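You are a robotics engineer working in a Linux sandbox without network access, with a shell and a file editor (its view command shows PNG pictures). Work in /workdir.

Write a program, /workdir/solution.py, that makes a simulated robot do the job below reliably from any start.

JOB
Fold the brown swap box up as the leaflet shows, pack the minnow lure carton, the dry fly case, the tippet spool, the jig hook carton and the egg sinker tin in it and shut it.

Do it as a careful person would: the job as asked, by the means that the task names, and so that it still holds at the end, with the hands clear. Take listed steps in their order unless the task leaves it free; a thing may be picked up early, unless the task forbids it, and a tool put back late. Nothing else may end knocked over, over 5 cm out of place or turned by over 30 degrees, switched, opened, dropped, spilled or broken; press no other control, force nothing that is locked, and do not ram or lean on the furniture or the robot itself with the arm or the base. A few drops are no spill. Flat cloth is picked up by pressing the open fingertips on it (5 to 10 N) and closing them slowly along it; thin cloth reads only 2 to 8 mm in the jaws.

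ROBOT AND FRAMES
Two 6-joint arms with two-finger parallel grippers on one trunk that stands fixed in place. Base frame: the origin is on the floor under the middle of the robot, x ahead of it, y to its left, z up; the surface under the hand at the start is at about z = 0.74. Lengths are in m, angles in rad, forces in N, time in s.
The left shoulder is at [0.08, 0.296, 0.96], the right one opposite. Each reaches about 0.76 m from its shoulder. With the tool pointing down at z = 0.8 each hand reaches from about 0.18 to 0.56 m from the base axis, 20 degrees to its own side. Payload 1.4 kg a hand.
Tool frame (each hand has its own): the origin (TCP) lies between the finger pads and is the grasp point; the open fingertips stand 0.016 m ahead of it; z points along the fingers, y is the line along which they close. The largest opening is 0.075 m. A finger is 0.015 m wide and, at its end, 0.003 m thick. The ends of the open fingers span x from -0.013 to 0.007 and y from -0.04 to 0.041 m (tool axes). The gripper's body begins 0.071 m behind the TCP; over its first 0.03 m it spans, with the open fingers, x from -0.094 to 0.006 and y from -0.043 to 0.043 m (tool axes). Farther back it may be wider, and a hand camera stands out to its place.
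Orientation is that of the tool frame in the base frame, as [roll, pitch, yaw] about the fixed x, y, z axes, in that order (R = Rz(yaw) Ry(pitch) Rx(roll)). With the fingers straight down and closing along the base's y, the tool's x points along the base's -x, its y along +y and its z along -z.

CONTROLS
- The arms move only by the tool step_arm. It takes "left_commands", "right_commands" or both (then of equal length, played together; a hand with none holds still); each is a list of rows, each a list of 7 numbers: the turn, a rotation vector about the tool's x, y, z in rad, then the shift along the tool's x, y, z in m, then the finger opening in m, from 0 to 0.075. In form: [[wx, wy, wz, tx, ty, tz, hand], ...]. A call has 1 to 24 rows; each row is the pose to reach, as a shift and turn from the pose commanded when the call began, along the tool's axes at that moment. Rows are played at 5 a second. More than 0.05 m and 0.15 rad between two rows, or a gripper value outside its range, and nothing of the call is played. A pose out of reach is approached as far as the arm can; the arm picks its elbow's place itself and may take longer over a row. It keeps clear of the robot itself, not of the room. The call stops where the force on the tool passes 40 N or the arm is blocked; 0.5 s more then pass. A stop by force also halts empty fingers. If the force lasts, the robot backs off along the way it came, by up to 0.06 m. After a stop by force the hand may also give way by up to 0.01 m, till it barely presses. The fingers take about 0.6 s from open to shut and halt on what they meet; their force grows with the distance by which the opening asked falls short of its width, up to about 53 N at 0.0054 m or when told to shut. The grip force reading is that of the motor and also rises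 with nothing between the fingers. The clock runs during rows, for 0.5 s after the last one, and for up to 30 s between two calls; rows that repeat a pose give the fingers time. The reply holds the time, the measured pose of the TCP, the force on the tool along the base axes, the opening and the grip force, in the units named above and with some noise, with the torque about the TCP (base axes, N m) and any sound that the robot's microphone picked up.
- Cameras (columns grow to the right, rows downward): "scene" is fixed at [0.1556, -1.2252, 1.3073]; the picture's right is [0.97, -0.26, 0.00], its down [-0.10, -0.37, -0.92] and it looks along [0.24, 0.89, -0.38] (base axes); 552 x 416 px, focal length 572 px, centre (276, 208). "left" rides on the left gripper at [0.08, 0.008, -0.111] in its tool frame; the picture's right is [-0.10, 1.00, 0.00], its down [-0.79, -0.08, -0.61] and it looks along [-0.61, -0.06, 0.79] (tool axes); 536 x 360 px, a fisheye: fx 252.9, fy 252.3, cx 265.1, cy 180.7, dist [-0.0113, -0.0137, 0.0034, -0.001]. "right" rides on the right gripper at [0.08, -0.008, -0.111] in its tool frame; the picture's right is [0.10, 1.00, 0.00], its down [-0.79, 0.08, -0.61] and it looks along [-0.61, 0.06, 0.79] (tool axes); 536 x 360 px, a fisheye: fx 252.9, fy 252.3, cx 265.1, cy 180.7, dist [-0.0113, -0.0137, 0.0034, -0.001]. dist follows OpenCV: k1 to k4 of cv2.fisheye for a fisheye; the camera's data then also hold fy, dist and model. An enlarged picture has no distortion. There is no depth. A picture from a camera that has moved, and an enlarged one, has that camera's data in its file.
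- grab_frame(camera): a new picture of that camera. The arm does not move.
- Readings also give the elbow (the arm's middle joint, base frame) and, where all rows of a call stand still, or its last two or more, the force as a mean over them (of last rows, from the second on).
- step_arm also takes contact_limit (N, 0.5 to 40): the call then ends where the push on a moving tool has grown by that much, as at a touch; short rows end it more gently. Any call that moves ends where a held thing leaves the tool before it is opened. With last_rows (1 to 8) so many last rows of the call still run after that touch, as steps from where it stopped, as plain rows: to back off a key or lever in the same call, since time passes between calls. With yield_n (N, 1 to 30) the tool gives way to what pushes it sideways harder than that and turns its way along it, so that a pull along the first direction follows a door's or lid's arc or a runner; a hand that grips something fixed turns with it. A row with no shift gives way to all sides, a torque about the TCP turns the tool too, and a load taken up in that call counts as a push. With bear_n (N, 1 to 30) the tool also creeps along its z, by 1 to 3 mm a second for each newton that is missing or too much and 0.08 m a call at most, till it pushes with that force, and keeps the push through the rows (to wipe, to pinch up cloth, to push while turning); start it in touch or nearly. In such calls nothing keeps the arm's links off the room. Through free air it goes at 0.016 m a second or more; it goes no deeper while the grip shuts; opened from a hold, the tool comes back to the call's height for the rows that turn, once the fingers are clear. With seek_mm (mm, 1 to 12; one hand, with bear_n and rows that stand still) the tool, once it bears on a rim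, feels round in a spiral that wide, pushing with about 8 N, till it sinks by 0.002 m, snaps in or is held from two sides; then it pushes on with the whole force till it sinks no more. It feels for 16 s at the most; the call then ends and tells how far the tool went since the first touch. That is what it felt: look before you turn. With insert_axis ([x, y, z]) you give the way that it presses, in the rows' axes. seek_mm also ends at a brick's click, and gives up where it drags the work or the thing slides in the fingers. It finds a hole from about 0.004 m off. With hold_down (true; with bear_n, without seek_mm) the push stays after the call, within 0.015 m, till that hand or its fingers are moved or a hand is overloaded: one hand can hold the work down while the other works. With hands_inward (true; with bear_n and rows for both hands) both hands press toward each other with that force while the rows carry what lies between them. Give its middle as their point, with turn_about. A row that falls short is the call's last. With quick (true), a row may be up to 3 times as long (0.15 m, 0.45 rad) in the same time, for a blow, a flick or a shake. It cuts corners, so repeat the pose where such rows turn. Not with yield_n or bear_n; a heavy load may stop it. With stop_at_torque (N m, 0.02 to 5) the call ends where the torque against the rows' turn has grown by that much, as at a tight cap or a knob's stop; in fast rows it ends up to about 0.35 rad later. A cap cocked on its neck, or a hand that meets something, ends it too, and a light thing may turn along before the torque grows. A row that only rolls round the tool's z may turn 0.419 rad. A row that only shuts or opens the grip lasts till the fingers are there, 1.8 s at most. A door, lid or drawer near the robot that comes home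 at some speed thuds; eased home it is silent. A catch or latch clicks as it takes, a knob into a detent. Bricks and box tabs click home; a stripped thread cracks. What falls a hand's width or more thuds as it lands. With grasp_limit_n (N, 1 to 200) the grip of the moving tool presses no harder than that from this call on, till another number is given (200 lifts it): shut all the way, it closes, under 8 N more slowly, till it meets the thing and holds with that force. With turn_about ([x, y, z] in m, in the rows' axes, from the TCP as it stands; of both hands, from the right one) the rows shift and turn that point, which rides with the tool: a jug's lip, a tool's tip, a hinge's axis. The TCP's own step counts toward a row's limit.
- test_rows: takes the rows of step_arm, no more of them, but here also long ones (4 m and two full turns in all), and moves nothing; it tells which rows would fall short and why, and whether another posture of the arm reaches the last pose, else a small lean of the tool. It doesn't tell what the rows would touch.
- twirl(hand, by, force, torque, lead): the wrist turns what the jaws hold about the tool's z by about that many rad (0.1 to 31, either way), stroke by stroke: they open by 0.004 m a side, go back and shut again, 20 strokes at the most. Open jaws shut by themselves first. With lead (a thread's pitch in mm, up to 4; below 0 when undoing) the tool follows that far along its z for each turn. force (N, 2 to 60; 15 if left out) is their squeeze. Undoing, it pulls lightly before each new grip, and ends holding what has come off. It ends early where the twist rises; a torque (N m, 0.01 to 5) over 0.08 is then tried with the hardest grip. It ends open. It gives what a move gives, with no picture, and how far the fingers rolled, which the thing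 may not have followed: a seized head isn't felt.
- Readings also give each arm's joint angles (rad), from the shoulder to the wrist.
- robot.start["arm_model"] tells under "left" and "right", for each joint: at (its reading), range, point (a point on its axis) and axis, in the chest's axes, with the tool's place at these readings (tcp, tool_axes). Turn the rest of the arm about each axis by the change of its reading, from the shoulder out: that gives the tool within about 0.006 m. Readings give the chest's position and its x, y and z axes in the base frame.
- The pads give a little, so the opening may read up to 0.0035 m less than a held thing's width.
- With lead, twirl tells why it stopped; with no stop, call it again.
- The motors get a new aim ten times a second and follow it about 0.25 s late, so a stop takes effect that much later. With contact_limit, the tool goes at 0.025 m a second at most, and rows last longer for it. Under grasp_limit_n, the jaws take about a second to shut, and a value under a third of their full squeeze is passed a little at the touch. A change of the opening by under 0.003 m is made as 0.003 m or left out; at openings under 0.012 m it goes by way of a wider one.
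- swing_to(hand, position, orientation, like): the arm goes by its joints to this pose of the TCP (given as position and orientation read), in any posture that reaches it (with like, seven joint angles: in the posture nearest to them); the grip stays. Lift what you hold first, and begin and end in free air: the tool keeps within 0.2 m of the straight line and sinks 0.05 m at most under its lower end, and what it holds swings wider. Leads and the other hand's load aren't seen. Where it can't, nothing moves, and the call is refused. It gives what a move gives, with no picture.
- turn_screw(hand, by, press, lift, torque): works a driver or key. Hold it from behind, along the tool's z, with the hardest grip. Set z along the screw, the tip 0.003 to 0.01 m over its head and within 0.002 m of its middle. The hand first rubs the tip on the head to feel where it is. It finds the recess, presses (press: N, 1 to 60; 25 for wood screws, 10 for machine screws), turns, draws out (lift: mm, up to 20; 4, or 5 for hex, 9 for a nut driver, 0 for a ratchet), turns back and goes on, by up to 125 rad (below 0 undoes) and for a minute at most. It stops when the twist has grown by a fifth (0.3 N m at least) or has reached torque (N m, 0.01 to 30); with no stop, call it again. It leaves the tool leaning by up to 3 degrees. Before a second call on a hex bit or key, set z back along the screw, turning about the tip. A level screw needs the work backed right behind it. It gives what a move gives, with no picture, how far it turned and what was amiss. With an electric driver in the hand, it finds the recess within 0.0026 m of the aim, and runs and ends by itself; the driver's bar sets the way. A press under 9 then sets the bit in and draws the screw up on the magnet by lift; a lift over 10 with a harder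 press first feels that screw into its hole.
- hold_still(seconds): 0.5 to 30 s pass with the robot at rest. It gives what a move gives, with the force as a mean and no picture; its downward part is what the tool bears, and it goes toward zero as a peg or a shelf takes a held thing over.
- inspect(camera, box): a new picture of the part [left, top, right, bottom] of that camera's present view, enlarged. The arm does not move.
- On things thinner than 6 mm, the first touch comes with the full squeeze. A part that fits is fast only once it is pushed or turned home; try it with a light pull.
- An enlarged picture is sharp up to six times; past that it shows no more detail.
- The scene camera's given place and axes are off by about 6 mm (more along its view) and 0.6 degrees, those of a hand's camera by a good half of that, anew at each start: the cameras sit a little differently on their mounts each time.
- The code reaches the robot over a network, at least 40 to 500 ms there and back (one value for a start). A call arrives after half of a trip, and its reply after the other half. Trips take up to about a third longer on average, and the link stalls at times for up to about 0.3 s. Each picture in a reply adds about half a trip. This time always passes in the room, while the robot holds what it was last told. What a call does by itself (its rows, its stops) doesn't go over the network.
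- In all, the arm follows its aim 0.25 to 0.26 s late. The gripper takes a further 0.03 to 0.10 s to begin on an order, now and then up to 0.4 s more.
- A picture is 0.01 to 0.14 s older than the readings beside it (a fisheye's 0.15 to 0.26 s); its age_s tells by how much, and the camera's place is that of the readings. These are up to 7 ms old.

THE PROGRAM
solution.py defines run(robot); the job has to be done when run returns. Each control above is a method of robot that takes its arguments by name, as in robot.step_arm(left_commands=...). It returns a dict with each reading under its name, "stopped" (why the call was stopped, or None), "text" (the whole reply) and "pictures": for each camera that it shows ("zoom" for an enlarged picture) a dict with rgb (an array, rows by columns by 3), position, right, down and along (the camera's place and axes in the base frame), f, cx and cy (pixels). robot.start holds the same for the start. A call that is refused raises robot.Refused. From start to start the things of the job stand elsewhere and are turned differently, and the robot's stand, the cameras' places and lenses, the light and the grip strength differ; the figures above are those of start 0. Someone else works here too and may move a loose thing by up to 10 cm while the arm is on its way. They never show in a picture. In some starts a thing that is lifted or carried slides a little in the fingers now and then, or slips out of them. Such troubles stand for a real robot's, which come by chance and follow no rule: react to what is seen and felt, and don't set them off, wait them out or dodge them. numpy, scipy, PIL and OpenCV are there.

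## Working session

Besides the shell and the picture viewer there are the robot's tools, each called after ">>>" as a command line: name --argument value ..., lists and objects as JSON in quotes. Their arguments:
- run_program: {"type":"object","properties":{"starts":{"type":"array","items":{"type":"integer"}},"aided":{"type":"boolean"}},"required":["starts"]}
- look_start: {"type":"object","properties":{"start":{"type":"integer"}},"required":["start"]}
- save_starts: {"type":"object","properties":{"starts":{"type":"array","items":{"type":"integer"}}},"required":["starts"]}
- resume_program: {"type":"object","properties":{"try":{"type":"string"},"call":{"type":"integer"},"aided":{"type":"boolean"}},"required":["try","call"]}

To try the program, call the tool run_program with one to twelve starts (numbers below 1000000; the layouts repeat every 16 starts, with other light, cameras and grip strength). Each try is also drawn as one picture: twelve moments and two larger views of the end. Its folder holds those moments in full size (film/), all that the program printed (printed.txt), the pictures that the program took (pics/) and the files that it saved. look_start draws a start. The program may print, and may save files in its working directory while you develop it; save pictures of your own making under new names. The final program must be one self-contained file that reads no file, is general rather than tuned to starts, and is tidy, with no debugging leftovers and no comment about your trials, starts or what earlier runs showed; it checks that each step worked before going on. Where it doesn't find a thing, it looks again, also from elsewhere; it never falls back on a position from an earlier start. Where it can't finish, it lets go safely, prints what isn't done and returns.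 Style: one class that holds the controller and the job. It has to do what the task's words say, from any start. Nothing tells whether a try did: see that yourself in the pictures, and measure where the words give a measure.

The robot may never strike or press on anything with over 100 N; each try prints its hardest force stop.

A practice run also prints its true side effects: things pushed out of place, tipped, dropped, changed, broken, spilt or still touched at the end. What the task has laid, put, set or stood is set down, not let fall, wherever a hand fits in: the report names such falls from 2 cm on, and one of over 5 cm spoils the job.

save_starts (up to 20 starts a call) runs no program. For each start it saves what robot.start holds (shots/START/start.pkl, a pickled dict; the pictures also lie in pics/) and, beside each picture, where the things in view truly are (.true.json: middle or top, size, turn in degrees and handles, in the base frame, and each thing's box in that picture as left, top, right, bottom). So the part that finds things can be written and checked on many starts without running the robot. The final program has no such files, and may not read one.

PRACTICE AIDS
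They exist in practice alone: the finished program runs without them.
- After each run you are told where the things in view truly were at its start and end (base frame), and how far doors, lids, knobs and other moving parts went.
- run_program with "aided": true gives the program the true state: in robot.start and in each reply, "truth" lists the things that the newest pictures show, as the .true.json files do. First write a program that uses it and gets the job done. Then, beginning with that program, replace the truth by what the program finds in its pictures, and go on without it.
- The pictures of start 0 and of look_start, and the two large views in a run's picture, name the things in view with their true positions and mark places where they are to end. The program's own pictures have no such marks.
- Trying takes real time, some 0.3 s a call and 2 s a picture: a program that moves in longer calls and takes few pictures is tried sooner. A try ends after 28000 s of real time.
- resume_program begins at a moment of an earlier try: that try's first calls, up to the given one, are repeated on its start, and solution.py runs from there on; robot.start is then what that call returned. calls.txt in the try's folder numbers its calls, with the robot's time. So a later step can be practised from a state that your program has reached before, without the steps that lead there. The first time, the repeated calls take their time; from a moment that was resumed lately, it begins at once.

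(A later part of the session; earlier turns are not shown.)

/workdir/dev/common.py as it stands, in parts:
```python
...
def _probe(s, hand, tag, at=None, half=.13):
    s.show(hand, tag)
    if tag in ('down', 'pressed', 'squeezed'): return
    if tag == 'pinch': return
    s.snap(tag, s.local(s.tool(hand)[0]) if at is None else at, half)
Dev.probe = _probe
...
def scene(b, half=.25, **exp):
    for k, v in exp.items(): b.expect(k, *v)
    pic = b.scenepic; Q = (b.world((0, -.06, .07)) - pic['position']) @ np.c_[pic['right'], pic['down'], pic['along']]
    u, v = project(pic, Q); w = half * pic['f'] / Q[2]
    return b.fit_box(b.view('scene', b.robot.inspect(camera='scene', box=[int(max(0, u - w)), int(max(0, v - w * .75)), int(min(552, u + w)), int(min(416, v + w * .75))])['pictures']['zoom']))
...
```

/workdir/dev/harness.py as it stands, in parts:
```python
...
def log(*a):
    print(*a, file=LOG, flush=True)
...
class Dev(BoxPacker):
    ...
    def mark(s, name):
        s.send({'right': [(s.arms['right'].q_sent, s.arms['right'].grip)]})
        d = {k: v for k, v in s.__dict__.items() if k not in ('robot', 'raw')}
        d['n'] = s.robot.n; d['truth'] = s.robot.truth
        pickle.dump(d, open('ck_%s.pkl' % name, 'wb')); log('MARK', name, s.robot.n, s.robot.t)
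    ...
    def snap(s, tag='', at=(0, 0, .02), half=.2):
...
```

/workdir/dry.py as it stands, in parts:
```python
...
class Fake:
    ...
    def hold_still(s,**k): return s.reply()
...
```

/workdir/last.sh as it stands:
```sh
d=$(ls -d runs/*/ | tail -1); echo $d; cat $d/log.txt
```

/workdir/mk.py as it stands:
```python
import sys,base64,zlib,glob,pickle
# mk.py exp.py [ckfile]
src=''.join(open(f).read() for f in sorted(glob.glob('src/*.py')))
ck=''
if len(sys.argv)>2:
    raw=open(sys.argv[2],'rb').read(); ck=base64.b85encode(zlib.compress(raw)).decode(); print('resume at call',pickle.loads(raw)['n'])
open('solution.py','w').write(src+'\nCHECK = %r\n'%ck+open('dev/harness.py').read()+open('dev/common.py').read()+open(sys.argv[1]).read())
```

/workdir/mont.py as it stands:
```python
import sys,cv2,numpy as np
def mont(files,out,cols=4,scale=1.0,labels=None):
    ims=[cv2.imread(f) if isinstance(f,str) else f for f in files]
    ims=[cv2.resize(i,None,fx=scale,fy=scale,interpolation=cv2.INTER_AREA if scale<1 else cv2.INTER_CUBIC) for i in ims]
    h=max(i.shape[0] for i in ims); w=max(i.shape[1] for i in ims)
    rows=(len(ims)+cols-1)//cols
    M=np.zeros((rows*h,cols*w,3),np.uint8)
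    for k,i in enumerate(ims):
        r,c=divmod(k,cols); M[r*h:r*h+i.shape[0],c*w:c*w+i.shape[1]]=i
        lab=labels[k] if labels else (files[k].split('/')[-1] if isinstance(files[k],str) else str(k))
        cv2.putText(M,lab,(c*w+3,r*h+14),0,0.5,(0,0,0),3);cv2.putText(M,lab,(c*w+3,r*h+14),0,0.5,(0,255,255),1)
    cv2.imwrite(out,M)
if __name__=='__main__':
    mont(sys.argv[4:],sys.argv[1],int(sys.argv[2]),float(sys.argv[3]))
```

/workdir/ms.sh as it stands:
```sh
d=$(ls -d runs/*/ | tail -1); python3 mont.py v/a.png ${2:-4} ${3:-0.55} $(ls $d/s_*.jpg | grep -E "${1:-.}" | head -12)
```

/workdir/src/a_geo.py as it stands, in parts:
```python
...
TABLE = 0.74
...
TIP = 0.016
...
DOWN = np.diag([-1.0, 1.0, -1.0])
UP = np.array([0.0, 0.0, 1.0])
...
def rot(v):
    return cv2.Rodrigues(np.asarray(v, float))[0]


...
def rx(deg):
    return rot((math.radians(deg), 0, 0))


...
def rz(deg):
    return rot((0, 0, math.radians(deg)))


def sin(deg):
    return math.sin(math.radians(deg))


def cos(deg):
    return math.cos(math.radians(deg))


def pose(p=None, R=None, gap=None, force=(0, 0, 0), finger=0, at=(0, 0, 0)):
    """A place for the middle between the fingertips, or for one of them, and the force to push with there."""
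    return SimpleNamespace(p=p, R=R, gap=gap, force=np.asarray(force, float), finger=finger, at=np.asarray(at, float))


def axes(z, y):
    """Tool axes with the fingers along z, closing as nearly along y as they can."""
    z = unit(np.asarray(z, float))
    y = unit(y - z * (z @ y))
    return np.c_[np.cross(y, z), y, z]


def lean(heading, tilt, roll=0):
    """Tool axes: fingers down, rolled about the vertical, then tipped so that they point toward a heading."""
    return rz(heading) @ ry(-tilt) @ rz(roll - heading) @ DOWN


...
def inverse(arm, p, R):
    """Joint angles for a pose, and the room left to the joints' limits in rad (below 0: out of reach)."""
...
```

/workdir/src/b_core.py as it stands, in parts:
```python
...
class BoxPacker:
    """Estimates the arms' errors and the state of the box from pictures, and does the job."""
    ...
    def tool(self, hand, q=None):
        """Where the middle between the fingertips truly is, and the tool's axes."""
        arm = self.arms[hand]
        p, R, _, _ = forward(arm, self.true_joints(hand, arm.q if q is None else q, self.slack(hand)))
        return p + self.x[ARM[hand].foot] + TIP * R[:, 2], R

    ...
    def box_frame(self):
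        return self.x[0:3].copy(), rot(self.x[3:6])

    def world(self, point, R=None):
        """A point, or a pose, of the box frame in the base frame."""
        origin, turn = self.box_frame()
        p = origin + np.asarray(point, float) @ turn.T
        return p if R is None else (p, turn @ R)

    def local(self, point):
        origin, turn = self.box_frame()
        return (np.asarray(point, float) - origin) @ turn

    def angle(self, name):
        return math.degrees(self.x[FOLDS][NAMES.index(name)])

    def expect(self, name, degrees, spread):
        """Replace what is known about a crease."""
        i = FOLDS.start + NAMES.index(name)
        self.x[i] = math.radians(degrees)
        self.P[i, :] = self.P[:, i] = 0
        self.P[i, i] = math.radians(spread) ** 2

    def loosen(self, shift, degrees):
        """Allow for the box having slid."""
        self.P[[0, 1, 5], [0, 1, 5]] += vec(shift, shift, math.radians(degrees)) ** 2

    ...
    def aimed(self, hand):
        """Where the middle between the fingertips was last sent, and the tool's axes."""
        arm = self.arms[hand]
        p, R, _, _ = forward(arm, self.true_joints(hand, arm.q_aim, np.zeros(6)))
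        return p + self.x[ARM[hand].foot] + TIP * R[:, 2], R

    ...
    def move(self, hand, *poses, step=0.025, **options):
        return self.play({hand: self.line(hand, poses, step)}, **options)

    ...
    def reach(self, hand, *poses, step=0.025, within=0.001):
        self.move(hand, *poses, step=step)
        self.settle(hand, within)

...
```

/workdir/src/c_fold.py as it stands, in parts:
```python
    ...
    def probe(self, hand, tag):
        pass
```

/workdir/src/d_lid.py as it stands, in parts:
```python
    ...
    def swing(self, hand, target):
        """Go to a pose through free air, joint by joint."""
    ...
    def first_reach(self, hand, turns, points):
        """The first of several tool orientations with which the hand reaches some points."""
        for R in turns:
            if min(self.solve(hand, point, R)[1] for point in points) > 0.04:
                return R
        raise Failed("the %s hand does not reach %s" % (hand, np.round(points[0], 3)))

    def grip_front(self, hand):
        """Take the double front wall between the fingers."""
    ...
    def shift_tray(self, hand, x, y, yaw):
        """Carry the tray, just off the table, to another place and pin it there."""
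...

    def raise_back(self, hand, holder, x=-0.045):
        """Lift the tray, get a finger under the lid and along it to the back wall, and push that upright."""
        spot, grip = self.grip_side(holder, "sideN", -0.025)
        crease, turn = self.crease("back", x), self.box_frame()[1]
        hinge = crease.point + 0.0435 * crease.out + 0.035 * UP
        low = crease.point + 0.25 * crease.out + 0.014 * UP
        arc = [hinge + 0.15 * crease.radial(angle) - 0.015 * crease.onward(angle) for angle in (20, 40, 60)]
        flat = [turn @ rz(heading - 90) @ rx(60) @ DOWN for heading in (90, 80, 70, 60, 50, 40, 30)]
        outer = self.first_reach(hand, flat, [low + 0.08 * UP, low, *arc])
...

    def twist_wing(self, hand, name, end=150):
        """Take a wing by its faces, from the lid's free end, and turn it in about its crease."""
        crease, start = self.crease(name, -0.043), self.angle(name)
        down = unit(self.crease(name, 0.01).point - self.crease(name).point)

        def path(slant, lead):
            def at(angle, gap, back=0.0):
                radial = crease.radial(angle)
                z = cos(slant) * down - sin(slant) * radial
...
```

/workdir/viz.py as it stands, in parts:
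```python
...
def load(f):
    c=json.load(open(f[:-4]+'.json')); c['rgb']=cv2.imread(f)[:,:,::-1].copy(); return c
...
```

```bash
cd /workdir; sh last.sh | cut -c1-200; sh ms.sh 'arc|under|low|_t|up|scene|grip' 4 0.5
```

```text
runs/045_start15/
    cheat front 89 inner 99 sideF 90 bearN 85 fearN 90 wingN 1 sideN 90 top 80 ([0.427, -0.105, 0.742], 176.0, 0)
  fit 0515_left 0.97 393 shift [-0.3 -1.4 -0. ] 
MARK seated 516 967.1
# 532 arc right t 988.5 tip [ -46.5 -215.2  151.5] miss [-1.6 -2.1 -7.4] [-0.3  0.6  0.1] F [ 1.1 -6.3 -2.2] gap 0.0 grip 38.3
    arc back 31 front 89 inner 97 lid 14 flap 1 bearN 85 sideN 90 top 82 ([0.422, -0.1, 0.766], 176.0, 2)
# 540 under right t 997.6 tip [ -38.3 -119.7   13. ] miss [ 6.  -9.6 -0.1] [-0.3 -0.5 -1.7] F [  2.5 -13.3   5.4] gap 0.0 grip 38.6
    under back 20 front 89 inner 97 lid 24 flap 5 bearN 87 sideN 92 top 82 ([0.416, 0.018, 0.769], -176.0, 19)
# 542 STOP stopped in row 8 (left hand): the force on the tool passed its limit at 40 N (the readings
# 542 lowered right t 1000.0 tip [ -39.2 -108.3   33.5] miss [0. 0. 0.] [0. 0. 0.] F [-1.1 -0.7  2.2] gap 0.0 grip 39.0
    lowered back 12 front 89 inner 97 lid 14 flap 2 bearN 85 sideN 92 top 82 ([0.418, 0.026, 0.744], -177.0, 1)
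  > 545 [ -40. -101.   47.] miss [ 6.  7. 28.] ff [0.4 4.5 5.4] F [  4.5 -10.   -1.5] gap 0.0 38.2
  > 546 [ -40. -101.   45.] miss [ 5.  4. 21.] ff [0.1 5.5 0.2] F [  2.4 -11.    2.9] gap 0.0 38.5
    t back 7 front 89 inner 97 lid 24 bearN 85 sideN 92 top 82 ([0.418, 0.026, 0.741], -177.0, 0)
  > 548 [ -40. -103.   37.] miss [ 5. -2.  9.] ff [-0.1  6.7 -4.1] F [  4.1 -15.5   5.1] gap 0.0 38.8
  > 549 [ -40. -102.   36.] miss [ 5. -7.  5.] ff [-0.3  8.7 -7. ] F [  4.1 -17.5   6.5] gap 0.0 38.1
    t front 89 inner 97 lid 32 bearN 85 sideN 92 top 82 ([0.418, 0.026, 0.741], -177.0, 0)
  > 551 [ -40. -100.   40.] miss [  5. -10.   5.] ff [-0.3  9.9 -8.4] F [  2.1 -20.2   9. ] gap 0.0 38.4
  > 552 [-38. -96.  44.] miss [  6. -12.   8.] ff [-0.1  9.9 -8.4] F [  1.7 -20.4  10.1] gap 0.0 38.4
    t front 89 inner 97 lid 35 bearN 85 sideN 92 top 82 ([0.417, 0.027, 0.741], -176.0, 0)
# 555 up right t 1026.5 tip [-41.4 -74.3  69.3] miss [ 4.6  9.2 33.7] [ 8.3  1.  -2.3] F [ -1.6 -14.8   6.4] gap 0.0 grip 38.0
    up front 89 inner 97 lid 44 flap -13 bearN 85 sideN 92 top 82 ([0.417, 0.028, 0.741], -176.0, 0)
    raised back 5 inner 97 bearF 84 lid 21 flap -1 bearN 85 sideN 92 top 82 ([0.417, 0.028, 0.741], -176.0, 0)
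  fit 0562_scene 0.29 339 shift [0. 0. 0.] sideN 89/92
  fit 0564_left 0.17 397 shift [0. 0. 0.] sideN 89/92
MARK lid 565 1037.2
  fit 0576_scene 0.2 366 shift [0. 0. 0.] sideF 88/92 sideN 89/92
MARK turned 577 1055.8
  remark 0 35
# 578 above right t 1058.3 tip [ 114.2 -297.4  100.6] miss [ 0.4  0.9 -0.5] [-0.3 -0.5  0.1] F [ 1.1 -0.4  4.3] gap 0.0612 grip 0.0
    above back 5 inner 97 bearF 84 sideF 92 lid 20 bearN 85 sideN 92 top 82 ([0.418, 0.028, 0.741], -176.0, 0)
# 580 TEXT ["right hand out of reach, approached as far as the arm can: row 3 (row 3: the arm would meet the robot's body; short by 0.011 m and 0.0 rad)"]
# 581 TEXT ["right hand out of reach, approached as far as the arm can: row 1 (row 1: the arm would meet the robot's body; short by 0.026 m and 0.017 rad)"]
# 582 TEXT ["right hand out of reach, approached as far as the arm can: row 1 (row 1: the arm would meet the robot's body; short by 0.029 m and 0.052 rad)"]
# 583 TEXT ["right hand out of reach, approached as far as the arm can: row 1 (row 1: the arm would meet the robot's body; short by 0.037 m and 0.087 rad)"]
# 584 TEXT ["right hand out of reach, approached as far as the arm can: row 1 (row 1: the arm would meet the robot's body; short by 0.043 m and 0.105 rad)"]
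# 585 TEXT ["right hand out of reach, approached as far as the arm can: row 1 (row 1: the arm would meet the robot's body; short by 0.032 m and 0.087 rad)"]
Traceback (most recent call last):
  File "solution.py", line 1186, in run
    main(b)
    ~~~~^^^
  File "solution.py", line 1272, in main
    b.twist_wing('right', 'wingF'); b.snap('F', (0, -.08, .08), .25)
    ~~~~~~~~~~~~^^^^^^^^^^^^^^^^^^
  File "solution.py", line 1086, in twist_wing
    self.move(hand, *poses[2:5])
    ~~~~~~~~~^^^^^^^^^^^^^^^^^^^
  File "solution.py", line 494, in move
    return self.play({hand: self.line(hand, poses, step)}, **options)
           ~~~~~~~~~^^^^^^^^^^^^^^^^^^^^^^^^^^^^^^^^^^^^^^^^^^^^^^^^^
  File "solution.py", line 449, in play
    return self.send(leads, **options)
           ~~~~~~~~~^^^^^^^^^^^^^^^^^^
  File "solution.py", line 472, in send
    reply = self.robot.step_arm(**commands, **options)
  File "solution.py", line 1113, in g
    r = f(**a); s.eat(r); s.t = r.get('time_s', s.t)
Refused: row 1 steps farther than a row can; nothing moved
```

View /workdir/v/a.png

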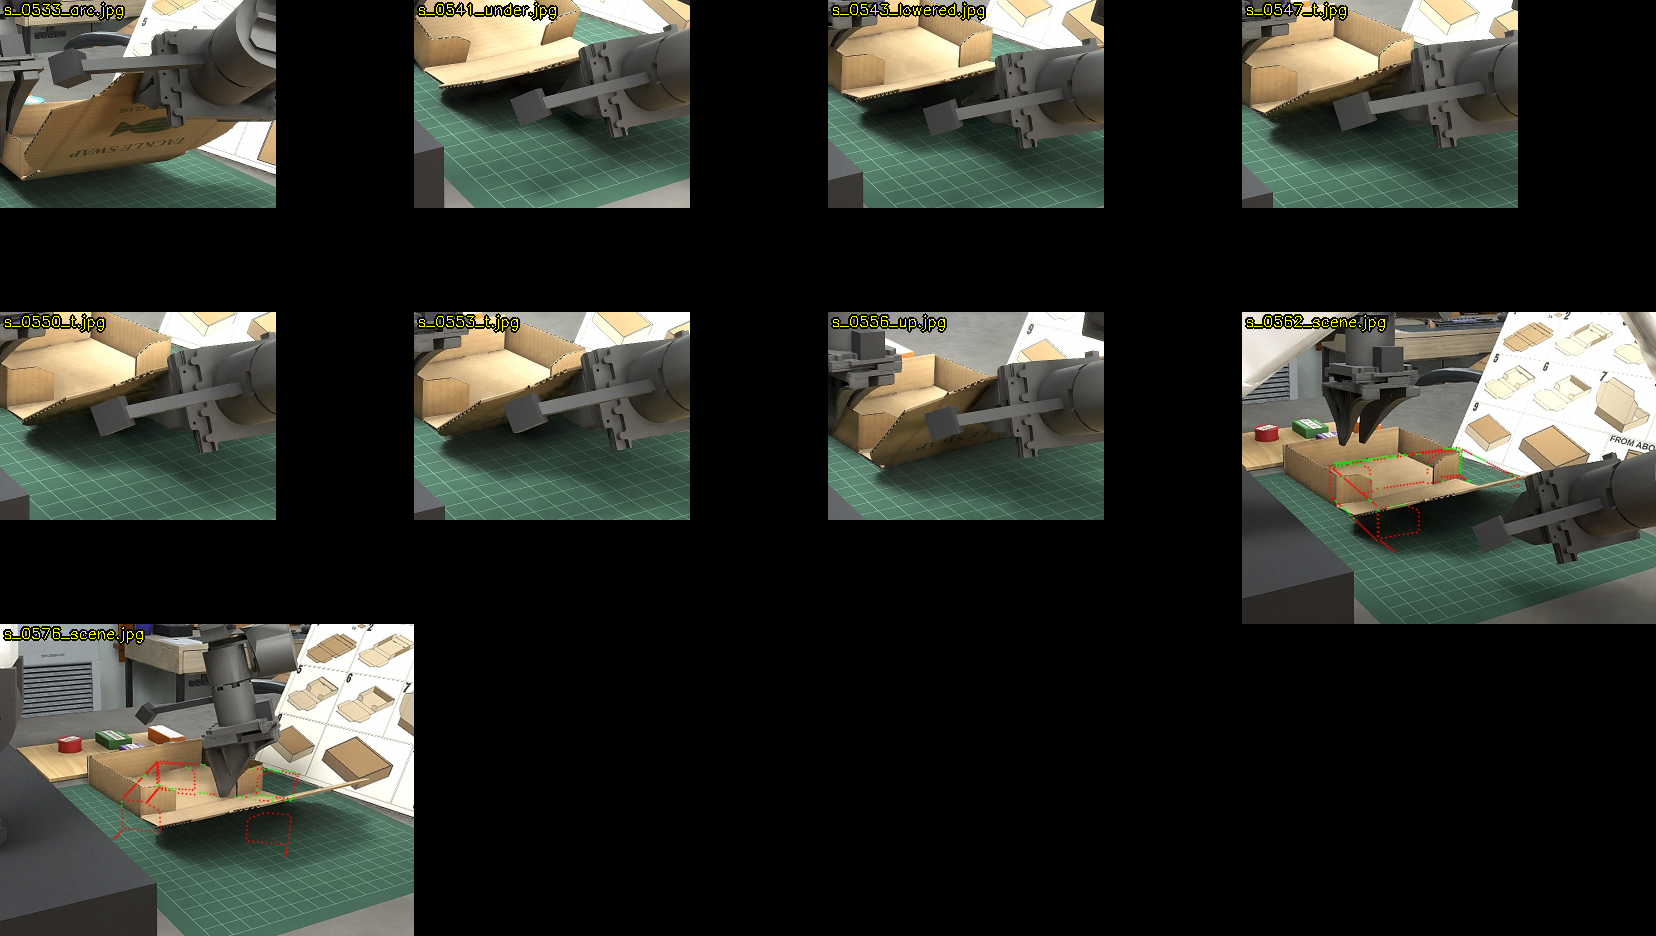

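```bash
cd /workdir && python3 mont.py v/a.png 2 1.2 runs/045_start15/s_0533_arc.jpg runs/044_start15/s_0532_under.jpg; python3 - <<'E'
import pickle,numpy as np
np.set_printoptions(suppress=True,precision=3,linewidth=200)
for r in ('044','045'):
  for h,qs,q,F,T,n,gap,w in pickle.load(open('runs/%s_start15/recs.pkl'%r,'rb')):
    if 528<=n<=537: print(r,n,h[0],qs-q,F,T)
d=pickle.load(open('runs/044_start15/ck_lid.pkl','rb'))
for k in ('back wall','lid','lid flap','right lid wing'): print(d['truth'].get(k))
E
```

```text
044 529 l [ 0.002 -0.026  0.001 -0.022 -0.033  0.002] [ 3.9 -2.2 -0.9] [-0.03  0.03  0.03]
044 529 r [ 0.013 -0.039  0.019  0.007 -0.013  0.011] [ 3.1 -5.  -2. ] [0.1  0.   0.02]
044 530 l [ 0.002 -0.026  0.001 -0.027 -0.038  0.007] [ 4.1 -1.8 -0.8] [-0.04 -0.05  0.01]
044 530 r [ 0.013 -0.028  0.008  0.038 -0.029  0.01 ] [ 2.5 -5.3 -4. ] [-0.01 -0.1  -0.04]
044 531 l [ 0.011  0.118  0.057 -0.009 -0.016  0.016] [-3.8  5.8 20.7] [-0.74 -0.42 -0.1 ]
044 531 r [ 0.011 -0.029  0.008  0.038 -0.029  0.01 ] [ 1.8 -4.6 -2.3] [ 0.02 -0.11  0.  ]
044 533 l [ 0.011  0.118  0.057 -0.009 -0.016  0.016] [-3.5  6.  20.6] [-0.56 -0.15 -0.09]
044 533 r [ 0.004 -0.029  0.016 -0.022  0.005  0.008] [ 1.3 -2.6 -0.8] [0.06 0.1  0.08]
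044 534 l [ 0.011  0.118  0.057 -0.009 -0.016  0.016] [-4.   5.7 20.7] [-0.56 -0.22 -0.1 ]
044 534 r [ 0.009  0.003  0.004 -0.011  0.013  0.011] [ 0.4 -2.2  2.7] [0.   0.02 0.07]
044 537 l [ 0.011  0.118  0.057 -0.009 -0.016  0.016] [-3.5  6.3 19.7] [-0.53 -0.13 -0.08]
044 537 r [-0.007  0.002 -0.013  0.006 -0.004 -0.009] [-4.9  5.3 -2. ] [-0.06 -0.07 -0.05]
045 528 l [ 0.004 -0.018  0.009 -0.013  0.008  0.004] [ 2.1 -1.2  0.3] [-0.03  0.04 -0.02]
045 528 r [-0.003 -0.027  0.004  0.008 -0.01  -0.007] [ 1.5 -0.9  0. ] [-0.05  0.    0.02]
045 529 l [ 0.004 -0.018  0.009 -0.013  0.008  0.004] [ 1.9 -2.1  0.5] [-0.02  0.06 -0.05]
045 529 r [-0.005 -0.035 -0.012  0.009  0.006 -0.008] [-0.7  1.8 -2.1] [-0.02 -0.04 -0.06]
045 530 l [ 0.004 -0.018  0.009 -0.013  0.008  0.004] [ 1.4 -2.1  0.4] [-0.06  0.04 -0.06]
045 530 r [-0.007 -0.033 -0.011  0.007 -0.01  -0.01 ] [-0.2  2.9 -0.7] [-0.07  0.06  0.03]
045 531 l [-0.008 -0.031  0.008 -0.006 -0.02   0.004] [ 3.7 -3.9 -2.7] [ 0.02 -0.02  0.02]
045 531 r [-0.007 -0.031 -0.011  0.007 -0.008 -0.008] [ 0.7 -0.2 -1.6] [-0.03  0.06  0.03]
045 532 l [-0.004 -0.026  0.003 -0.015 -0.013  0.002] [ 3.2 -3.3 -2.1] [-0.17 -0.02  0.02]
045 532 r [ 0.009 -0.03   0.007 -0.001 -0.021  0.013] [ 1.1 -6.3 -2.2] [0.   0.04 0.06]
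045 534 l [ 0.022 -0.026 -0.018 -0.153 -0.132 -0.005] [ 1.4  4.7 -0.6] [ 0.17 -0.41  0.14]
045 534 r [ 0.042  0.019  0.003 -0.007  0.011 -0.003] [-2.9 -8.2  6. ] [0.51 0.17 0.07]
045 535 l [ 0.038 -0.017 -0.018 -0.219 -0.165 -0.026] [1.8 7.9 4.3] [ 0.05 -0.51  0.44]
045 535 r [ 0.082  0.027  0.032 -0.011  0.034  0.002] [  3.2 -22.4   7.4] [0.59 0.16 0.43]
045 536 l [ 0.041 -0.007 -0.018 -0.277 -0.191 -0.026] [4.2 7.2 7.4] [-0.02 -0.57  0.35]
045 536 r [ 0.104  0.06   0.051 -0.013  0.071 -0.019] [  0.7 -24.   14.4] [0.86 0.24 0.54]
045 537 l [ 0.041  0.    -0.019 -0.332 -0.221 -0.006] [ 3.4 11.7 11.5] [-0.07 -0.62  0.04]
045 537 r [ 0.105  0.059  0.051  0.011  0.049 -0.023] [  2.7 -26.5  14.8] [1.22 0.51 0.46]
{'name': 'brown swap box back wall', 'centre': [0.42, -0.208, 0.742], 'moves': 'turns', 'axis': [-1.0, 0.07, 0.0], 'pivot': [0.421, -0.187, 0.742], 'now': -0.0, 'shut_open': [90.0, 0.0], 'n': 507}
{'name': 'brown swap box lid', 'centre': [0.414, -0.25, 0.814], 'moves': 'turns', 'axis': [-1.0, 0.08, 0.0], 'pivot': [0.417, -0.215, 0.745], 'now': 57.9, 'shut_open': [90.0, 0.0], 'n': 540}
{'name': 'brown swap box lid flap', 'centre': [0.41, -0.292, 0.897], 'handles': [[0.41, -0.297, 0.906]], 'moves': 'turns', 'axis': [-1.0, 0.08, 0.0], 'pivot': [0.411, -0.285, 0.881], 'now': 1.5, 'shut_open': [90.0, 0.0], 'n': 540}
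{'name': 'brown swap box right lid wing', 'centre': [0.307, -0.164, 0.821], 'handles': [[0.297, -0.158, 0.829]], 'moves': 'turns', 'axis': [-0.04, -0.52, -0.86], 'pivot': [0.323, -0.167, 0.818], 'now': 0.6, 'shut_open': [90.0, 0.0], 'n': 536}
```

View /workdir/v/a.png

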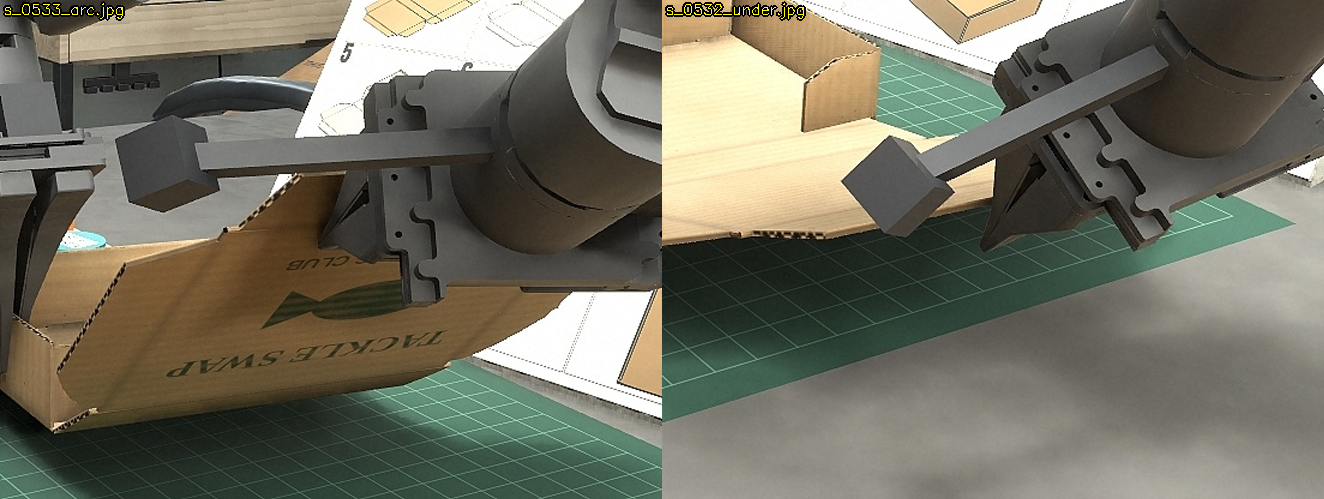

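```bash
cd /workdir
python3 - <<'E'
s=open('src/d_lid.py').read()
old=s[s.index("    def raise_back(self"):s.index("    def twist_wing")]
new='''    def raise_back(self, hand, holder):
        """Lift the tray, get a finger under the lid's end and swing the back wall up with it."""
        spot, grip = self.aimed(holder)
        crease, turn = self.crease("back"), self.box_frame()[1]
        low = crease.point + 0.25 * crease.out + 0.014 * UP
        R = self.first_reach(hand, (turn @ rz(heading - 90) @ rx(60) @ DOWN for heading in range(90, 20, -10)),
                             [low + 0.08 * UP, low, crease.point + 0.19 * crease.radial(45)])

        def under(angle, force=1.5, radius=0.19):
            return pose(crease.point + radius * crease.radial(angle) - 0.004 * crease.onward(angle), R, 0, force * crease.onward(angle))

        self.swing(hand, pose(low + 0.08 * UP, R, 0))
        self.reach(hand, pose(low), within=0.003)
        self.move(holder, pose(spot + 0.035 * UP, rot(crease.axis * 0.05) @ grip), step=0.01)
        self.move(hand, pose(low - 0.05 * crease.out), under(15, radius=0.2), under(25, radius=0.2), step=0.012)
        self.probe(hand, "arc")
        self.move(holder, pose(spot, grip), pose(force=-15 * UP), step=0.008)
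        self.probe(hand, "lowered")
        self.move(hand, *map(under, range(35, 70, 10)), step=0.012)
        self.probe(hand, "half")
        self.move(hand, *map(under, range(75, 116, 10)), step=0.012)
        self.robot.hold_still(seconds=15)
        self.probe(hand, "up")
        self.move(hand, *[under(angle, 0) for angle in (100, 80, 60)], under(50, 0, 0.25), step=0.02)

'''
s=s.replace(old,new); open('src/d_lid.py','w').write(s)
s=open('dev/common.py').read()
s=s.replace("    s.snap(tag, s.local(s.tool(hand)[0]) if at is None else at, half)","    if hasattr(s, 'focus'): at, half = s.focus\n    s.snap(tag, s.local(s.tool(hand)[0]) if at is None else at, half)")
s+='''
def lid_truth(b):
    T = b.robot.truth
    if 'lid' in T and T['lid']['n'] >= b.robot.n - 2:
        p = b.local(T['lid']['pivot']); c = b.local(T['lid']['centre'])
        back = math.degrees(math.asin(min(1, (p[2] - .002) / .0435)))
        if 'back wall' in T and T['back wall']['n'] >= b.robot.n - 2: back = T['back wall']['now']
        b.expect('back', back, 3); b.expect('lid', T['lid']['now'], 2); log('   lid truth', back, T['lid']['now'])
'''
open('dev/common.py','w').write(s)
E
cat > exp/e26.py <<'E'
def main(b):
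    h = 'left'; b.focus = (0, -.08, .07), .22
    b.grip_front(h)
    b.raise_back('right', h); b.snap('raised', *b.focus)
    b.expect('back', 55, 8); b.expect('lid', 20, 8); lid_truth(b); b.loosen(.006, 3)
    scene(b); b.mark('lid')
    if not hasattr(b, 'dry') and b.angle('back') < 35: return
    b.swing('right', pose(b.world((0, -.25, .28)), lean(30, 35)))
    b.shift_tray(h, .41, b.x[1] + .01, -42); scene(b, back=(b.angle('back'), 3), lid=(b.angle('lid'), 3)); b.mark('turned')
    b.twist_wing('right', 'wingF'); b.snap('F', *b.focus)
    scene(b, wingF=(85, 15), back=(b.angle('back'), 3), lid=(b.angle('lid'), 3))
    b.twist_wing('right', 'wingN'); b.snap('N', *b.focus)
    scene(b, wingN=(85, 15), back=(b.angle('back'), 3), lid=(b.angle('lid'), 3)); b.mark('wings')
E
python3 mk.py exp/e26.py runs/045_start15/ck_seated.pkl && python3 dry.py; cat /tmp/dry/log.txt | grep -E "remark"
```

```text
resume at call 516
dry ok 561 calls 74 s
  remark 10 0
  remark 20 0
```

>>> resume_program --try "runs/045_start15" --call 516 --aided true

```text
start 15: the program ran to its end; ended at 1110 s after 64 calls; force stops 0; side effects: swap box front is still touched; swap box inner is still touched; picture: runs/046_start15/film.png
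truly, at the start (base frame, m): brown swap box middle [0.4, -0.09, 0.741], turned -180.0 degrees; minnow lure carton middle [0.505, 0.23, 0.76], turned -90.0 degrees; brown swap box inside top [0.4, -0.092, 0.743], turned -180.0 degrees; dry fly case middle [0.42, 0.27, 0.757], turned -90.0 degrees; tippet spool middle [0.49, 0.136, 0.757], turned 102.0 degrees; jig hook carton middle [0.42, 0.178, 0.757], turned -90.0 degrees; egg sinker tin middle [0.339, 0.27, 0.758], turned 23.0 degrees; brown swap box right side middle [0.277, -0.09, 0.741], turned to 0.0 degrees (shut 90.0, open 0.0); brown swap box right front ear middle [0.277, 0.015, 0.741], turned to -0.0 degrees (shut 90.0, open 0.0); brown swap box front wall middle [0.4, 0.013, 0.741], turned to -0.0 degrees (shut 90.0, open 0.0); brown swap box right back ear middle [0.277, -0.193, 0.741], turned to 0.0 degrees (shut 90.0, open 0.0); brown swap box wall top middle [0.4, 0.038, 0.741], turned to -0.0 degrees (shut 90.0, open 0.0); brown swap box inner wall middle [0.4, 0.062, 0.741], turned to 0.0 degrees (shut 90.0, open 0.0); brown swap box back wall middle [0.4, -0.194, 0.741], turned to -0.0 degrees (shut 90.0, open 0.0); swap goods board middle [0.4, 0.23, 0.744], turned -90.0 degrees; brown swap box right lid wing middle [0.287, -0.294, 0.741], turned to 0.0 degrees (shut 90.0, open 0.0)
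truly, at the end (base frame, m): brown swap box middle [0.413, -0.093, 0.742], turned 138.0 degrees; minnow lure carton middle [0.505, 0.23, 0.76], turned -90.0 degrees; brown swap box inside top [0.412, -0.094, 0.743], turned 138.0 degrees; dry fly case middle [0.42, 0.27, 0.757], turned -90.0 degrees; tippet spool middle [0.49, 0.136, 0.757], turned 102.0 degrees; jig hook carton middle [0.42, 0.178, 0.757], turned -90.0 degrees; egg sinker tin middle [0.339, 0.27, 0.758], turned 23.0 degrees; brown swap box inner wall middle [0.463, -0.037, 0.764], turned to 97.7 degrees (shut 90.0, open 0.0); brown swap box front wall middle [0.468, -0.032, 0.763], turned to 89.7 degrees (shut 90.0, open 0.0); brown swap box wall top middle [0.465, -0.034, 0.785], turned to 83.0 degrees (shut 90.0, open 0.0); brown swap box right front ear middle [0.41, 0.016, 0.763], turned to 89.6 degrees (shut 90.0, open 0.0); brown swap box lid flap middle [0.271, -0.251, 0.908], turned to -9.7 degrees (shut 90.0, open 0.0); brown swap box right side middle [0.337, -0.025, 0.763], turned to 89.5 degrees (shut 90.0, open 0.0); brown swap box left side middle [0.489, -0.161, 0.763], turned to 89.5 degrees (shut 90.0, open 0.0); brown swap box right lid wing middle [0.244, -0.135, 0.845], turned to 89.0 degrees (shut 90.0, open 0.0); brown swap box right back ear middle [0.302, -0.1, 0.763], turned to 85.5 degrees (shut 90.0, open 0.0)
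truly, parts that move: brown swap box right side turns from 90 (shut) to 0 (open) degrees: 0 at the start, 0 to 89.5 on the way, 89.5 at the end; brown swap box right front ear turns from 90 (shut) to 0 (open) degrees: -0 at the start, -0 to 89.9 on the way, 89.6 at the end; brown swap box front wall turns from 90 (shut) to 0 (open) degrees: -0 at the start, -0 to 90.5 on the way, 89.7 at the end; brown swap box right back ear turns from 90 (shut) to 0 (open) degrees: 0 at the start, 0 to 85.8 on the way, 85.5 at the end; brown swap box wall top turns from 90 (shut) to 0 (open) degrees: -0 at the start, -0 to 83 on the way, 83 at the end; brown swap box inner wall turns from 90 (shut) to 0 (open) degrees: 0 at the start, 0 to 98.6 on the way, 97.7 at the end; brown swap box back wall turns from 90 (shut) to 0 (open) degrees: -0 at the start, -0 to 45.5 on the way, 44.3 at the end; brown swap box right lid wing turns from 90 (shut) to 0 (open) degrees: 0 at the start, 0 to 148.8 on the way, 89 at the end
```

```bash
cd /workdir; sh last.sh | cut -c1-200; sh ms.sh 'arc|half|up|scene|grip|twist' 4 0.5
```

```text
runs/046_start15/
# 529 arc right t 987.3 tip [  -2.9 -261.7   79.6] miss [-2.6  3.  -2.7] [ 1.2  0.8 -0.2] F [ 1.9 -3.5 -3. ] gap 0.0 grip 38.5
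    arc front 90 inner 98 fearF 90 sideF 90 lid 10 flap 1 fearN 90 sideN 90 top 82 ([0.426, -0.091, 0.77], 176.0, 2)
# 531 lowered right t 990.0 tip [  -2.9 -261.7   79.6] miss [-2.6  3.  -2.7] [ 1.2  0.8 -0.2] F [ 1.9 -4.  -2.5] gap 0.0 grip 38.6
    lowered front 90 inner 98 fearF 90 sideF 90 lid 13 flap 2 fearN 90 sideN 90 top 83 ([0.429, -0.104, 0.742], 176.0, 1)
# 533 half right t 993.3 tip [  -3.  -160.9  167.2] miss [-2.6  4.7 -4.8] [1.3 1.2 0.2] F [-0.5 -0.2 -1.8] gap 0.0 grip 38.3
    half front 90 inner 98 sideF 90 lid 13 flap 1 fearN 90 sideN 90 top 83 ([0.428, -0.104, 0.742], 176.0, 1)
# 535 TEXT ['the left forearm leant on something, up to 5 N']
# 536 TEXT ['the left forearm leant on something, up to 4 N']
# 536 up right t 1012.8 tip [ -3.5 -11.  173.1] miss [-4.  -5.9 -2.2] [ 1.   2.  -0.5] F [-2.5 -7.5  5.1] gap 0.0 grip 38.3
    up front 90 inner 98 sideF 90 lid 28 flap -22 fearN 90 sideN 90 top 83 ([0.429, -0.103, 0.742], 176.0, 0)
    raised front 90 inner 98 sideF 90 lid 13 flap -10 bearN 86 fearN 90 sideN 90 top 83 ([0.429, -0.103, 0.741], 176.0, 0)
   lid truth 41.91447868794248 13.0
  fit 0540_scene 0.83 282 shift [-1.6 -1.8  0. ] top 80/83 back 45/? flap 0/-10
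MARK lid 541 1018.1
  fit 0544_scene 0.99 172 shift [2.5 1.4 0. ] top 80/83 lid 11/?
MARK turned 545 1026.5
  remark 20 0
# 546 above right t 1029.1 tip [ 145.8 -219.4  189.1] miss [ 0.5  0.3 -3.4] [0.1 0.5 0.2] F [-0.3  0.  -0.4] gap 0.04 grip 0.0
    above front 90 inner 98 sideF 90 flap -10 bearN 86 fearN 90 sideN 90 top 83 ([0.413, -0.092, 0.742], 138.0, 0)
# 554 gripped right t 1036.9 tip [ 117.7 -179.   128.6] miss [-1.  -0.3 -1.6] [0.  0.4 0.4] F [-0.6  0.1 -1.1] gap 0.0022 grip 50.7
    gripped front 90 inner 98 sideF 90 lid 12 flap -10 fearN 90 sideN 90 top 83 ([0.413, -0.092, 0.742], 138.0, 0)
# 558 twisted right t 1061.2 tip [  80.6 -172.8  133.6] miss [-1.2 -3.6 -2.3] [-0.1  0.3 -1.3] F [3.8 0.2 1. ] gap 0.0022 grip 50.7
    twisted front 90 inner 98 wingF 149 sideF 90 lid 12 flap -10 fearN 90 sideN 90 top 83 ([0.413, -0.092, 0.742], 138.0, 0)
    F front 90 inner 98 wingF 89 sideF 90 lid 13 flap -10 fearN 90 sideN 90 top 83 ([0.413, -0.092, 0.742], 138.0, 0)
  fit 0562_scene 0.87 239 shift [ 0.1  0.3 -0. ] top 80/83 flap -0/-10 wingF 74/89
  remark 20 0
# 563 above right t 1071.5 tip [-146.2 -222.3  193.1] miss [-0.8  0.2  1.9] [0.8 1.  0.1] F [0.7 2.8 1.4] gap 0.04 grip 0.1
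    above front 90 inner 98 sideF 90 flap -10 bearN 86 fearN 90 sideN 90 top 83 ([0.413, -0.092, 0.742], 138.0, 0)
# 571 gripped right t 1079.0 tip [-120.3 -179.   128.9] miss [-1.1  1.8  0. ] [ 0.2  0.7 -0. ] F [-0.2 -1.1  0.6] gap 0.0022 grip 51.1
    gripped front 90 inner 98 sideF 90 lid 12 flap -10 fearN 90 wingN 1 sideN 90 top 83 ([0.413, -0.092, 0.742], 138.0, 0)
# 575 twisted right t 1103.5 tip [ -76.9 -171.2  133.5] miss [ 1.8 -1.4 -1.2] [-0.3 -0.4  0.8] F [-0.9 -0.1  1.2] gap 0.0022 grip 50.7
    twisted front 90 inner 98 sideF 90 lid 13 flap -10 fearN 90 wingN 149 sideN 90 top 83 ([0.413, -0.093, 0.742], 138.0, 0)
    N front 90 inner 98 sideF 90 flap -10 bearN 86 fearN 90 wingN 89 sideN 90 top 83 ([0.413, -0.093, 0.742], 138.0, 0)
  fit 0579_scene 0.88 234 shift [0.  0.1 0. ] top 80/83 flap -0/-10 wingN 48/89
MARK wings 580 1109.7
```

View /workdir/v/a.png

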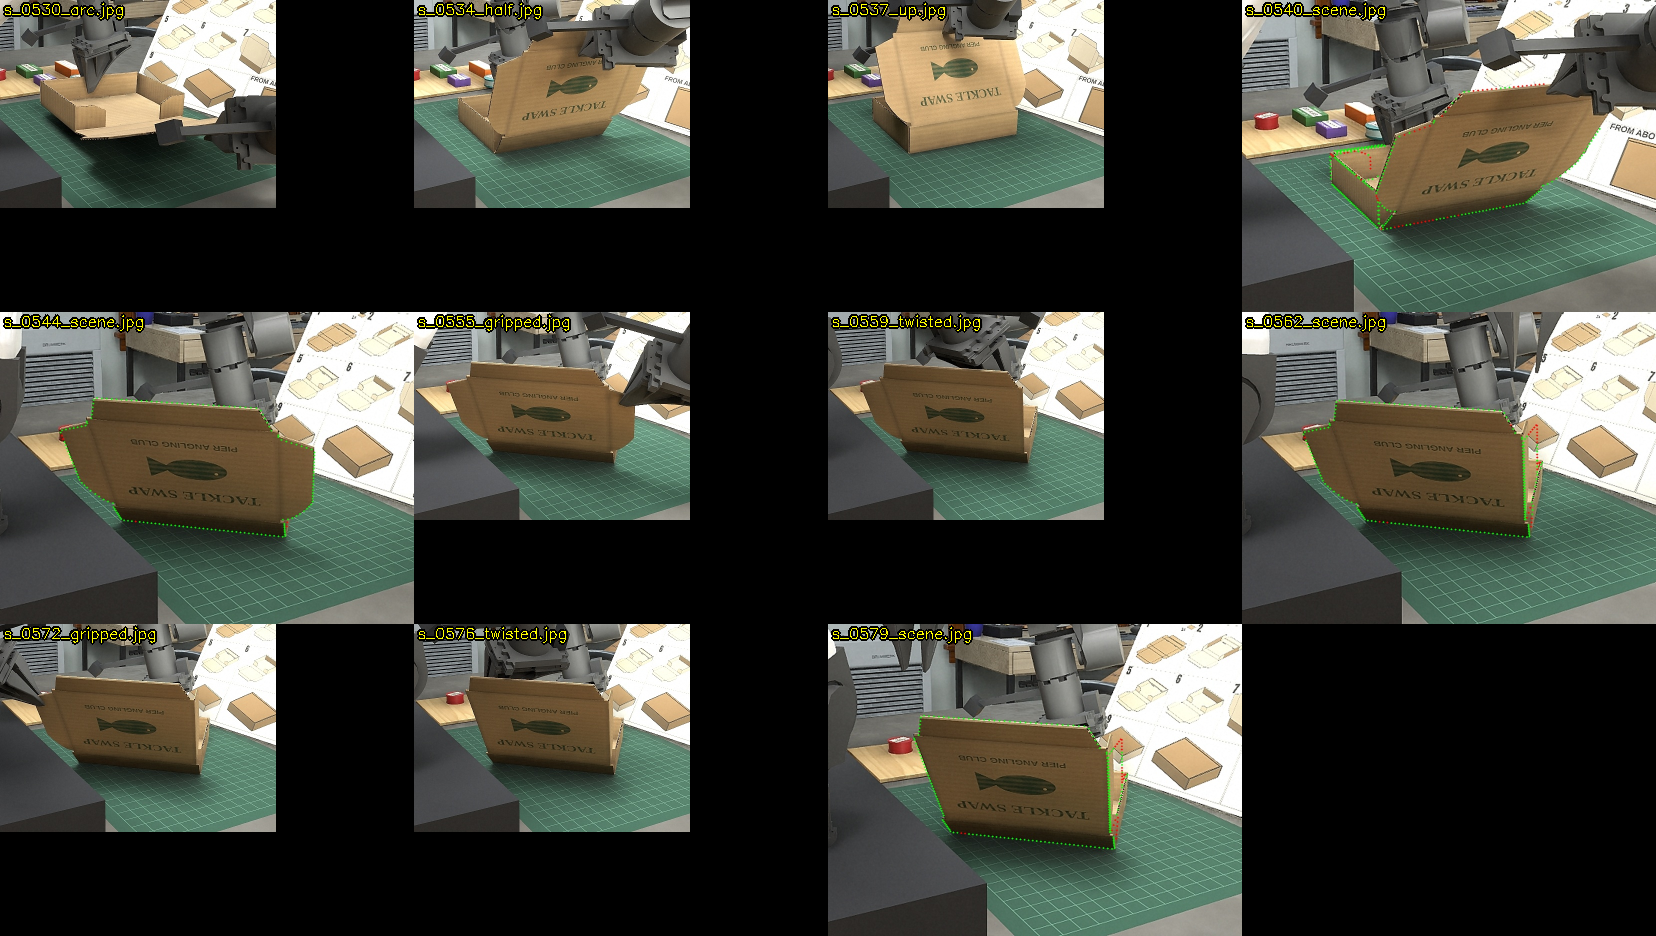

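```bash
cd /workdir
cat > t12.py <<'E'
import pickle,os,sys,numpy as np
exec(open('src/a_geo.py').read()+open('src/b_core.py').read()+open('src/c_fold.py').read())
b=BoxPacker(SimpleNamespace(start=pickle.load(open('shots/15/start.pkl','rb')))); b.x[:]=0; b.x[2]=TABLE
def ok(h,p): return inverse(b.arms[h],p.p-TIP*p.R[:,2],p.R)[1]>.02
def runs(good):
    out=[];
    for a in good:
        if out and out[-1][1]==a-10: out[-1][1]=a
        else: out.append([a,a])
    return ','.join('%d-%d'%tuple(o) for o in out) or '-'
for bx,by in ((.41,-.08),(.41,-.24)):
   for yaw in (-42,-20,0,20):
    for phi in (45,60):
        b.x[:2]=bx,by; b.x[5]=math.radians(yaw); b.expect('back',45,1); b.expect('lid',phi-45,1)
        crease=b.crease('flap',-.03); X=b.box_frame()[1][:,0]; res=[]
        for slant in (0,20,40):
            def at(angle,back=0):
                radial=crease.radial(angle); z=sin(slant)*X-cos(slant)*radial
                return pose(crease.point+.015*radial-back*z,axes(z,np.cross(z,-X)))
            res.append('%d:%-12s'%(slant,runs([a for a in range(0,161,10) if ok('right',at(a)) and (a>0 or ok('right',at(a,.06)))])))
        print(bx,by,'%3d'%yaw,phi,*res)
E
python3 t12.py
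```

```text
0.41 -0.08 -42 45 0:0-70         20:0-80         40:10-80       
0.41 -0.08 -42 60 0:0-50         20:0-50         40:10-50       
0.41 -0.08 -20 45 0:0-80         20:0-100        40:0-110       
0.41 -0.08 -20 60 0:0-50         20:0-70         40:0-80        
0.41 -0.08   0 45 0:10-100       20:0-120        40:0-120       
0.41 -0.08   0 60 0:10-70        20:0-90         40:0-110       
0.41 -0.08  20 45 0:30-120       20:10-130       40:0-120       
0.41 -0.08  20 60 0:20-100       20:0-110        40:0-110       
0.41 -0.24 -42 45 0:0-90         20:0-100        40:0-110       
0.41 -0.24 -42 60 0:0-60         20:0-80         40:0-90        
0.41 -0.24 -20 45 0:10-110       20:0-120        40:0-130       
0.41 -0.24 -20 60 0:10-80        20:0-100        40:0-110       
0.41 -0.24   0 45 0:30-130       20:10-130       40:0-120       
0.41 -0.24   0 60 0:10-100       20:0-110        40:0-110       
0.41 -0.24  20 45 0:50-130       20:30-120       40:10-120      
0.41 -0.24  20 60 0:30-120       20:10-110       40:0-100       
```

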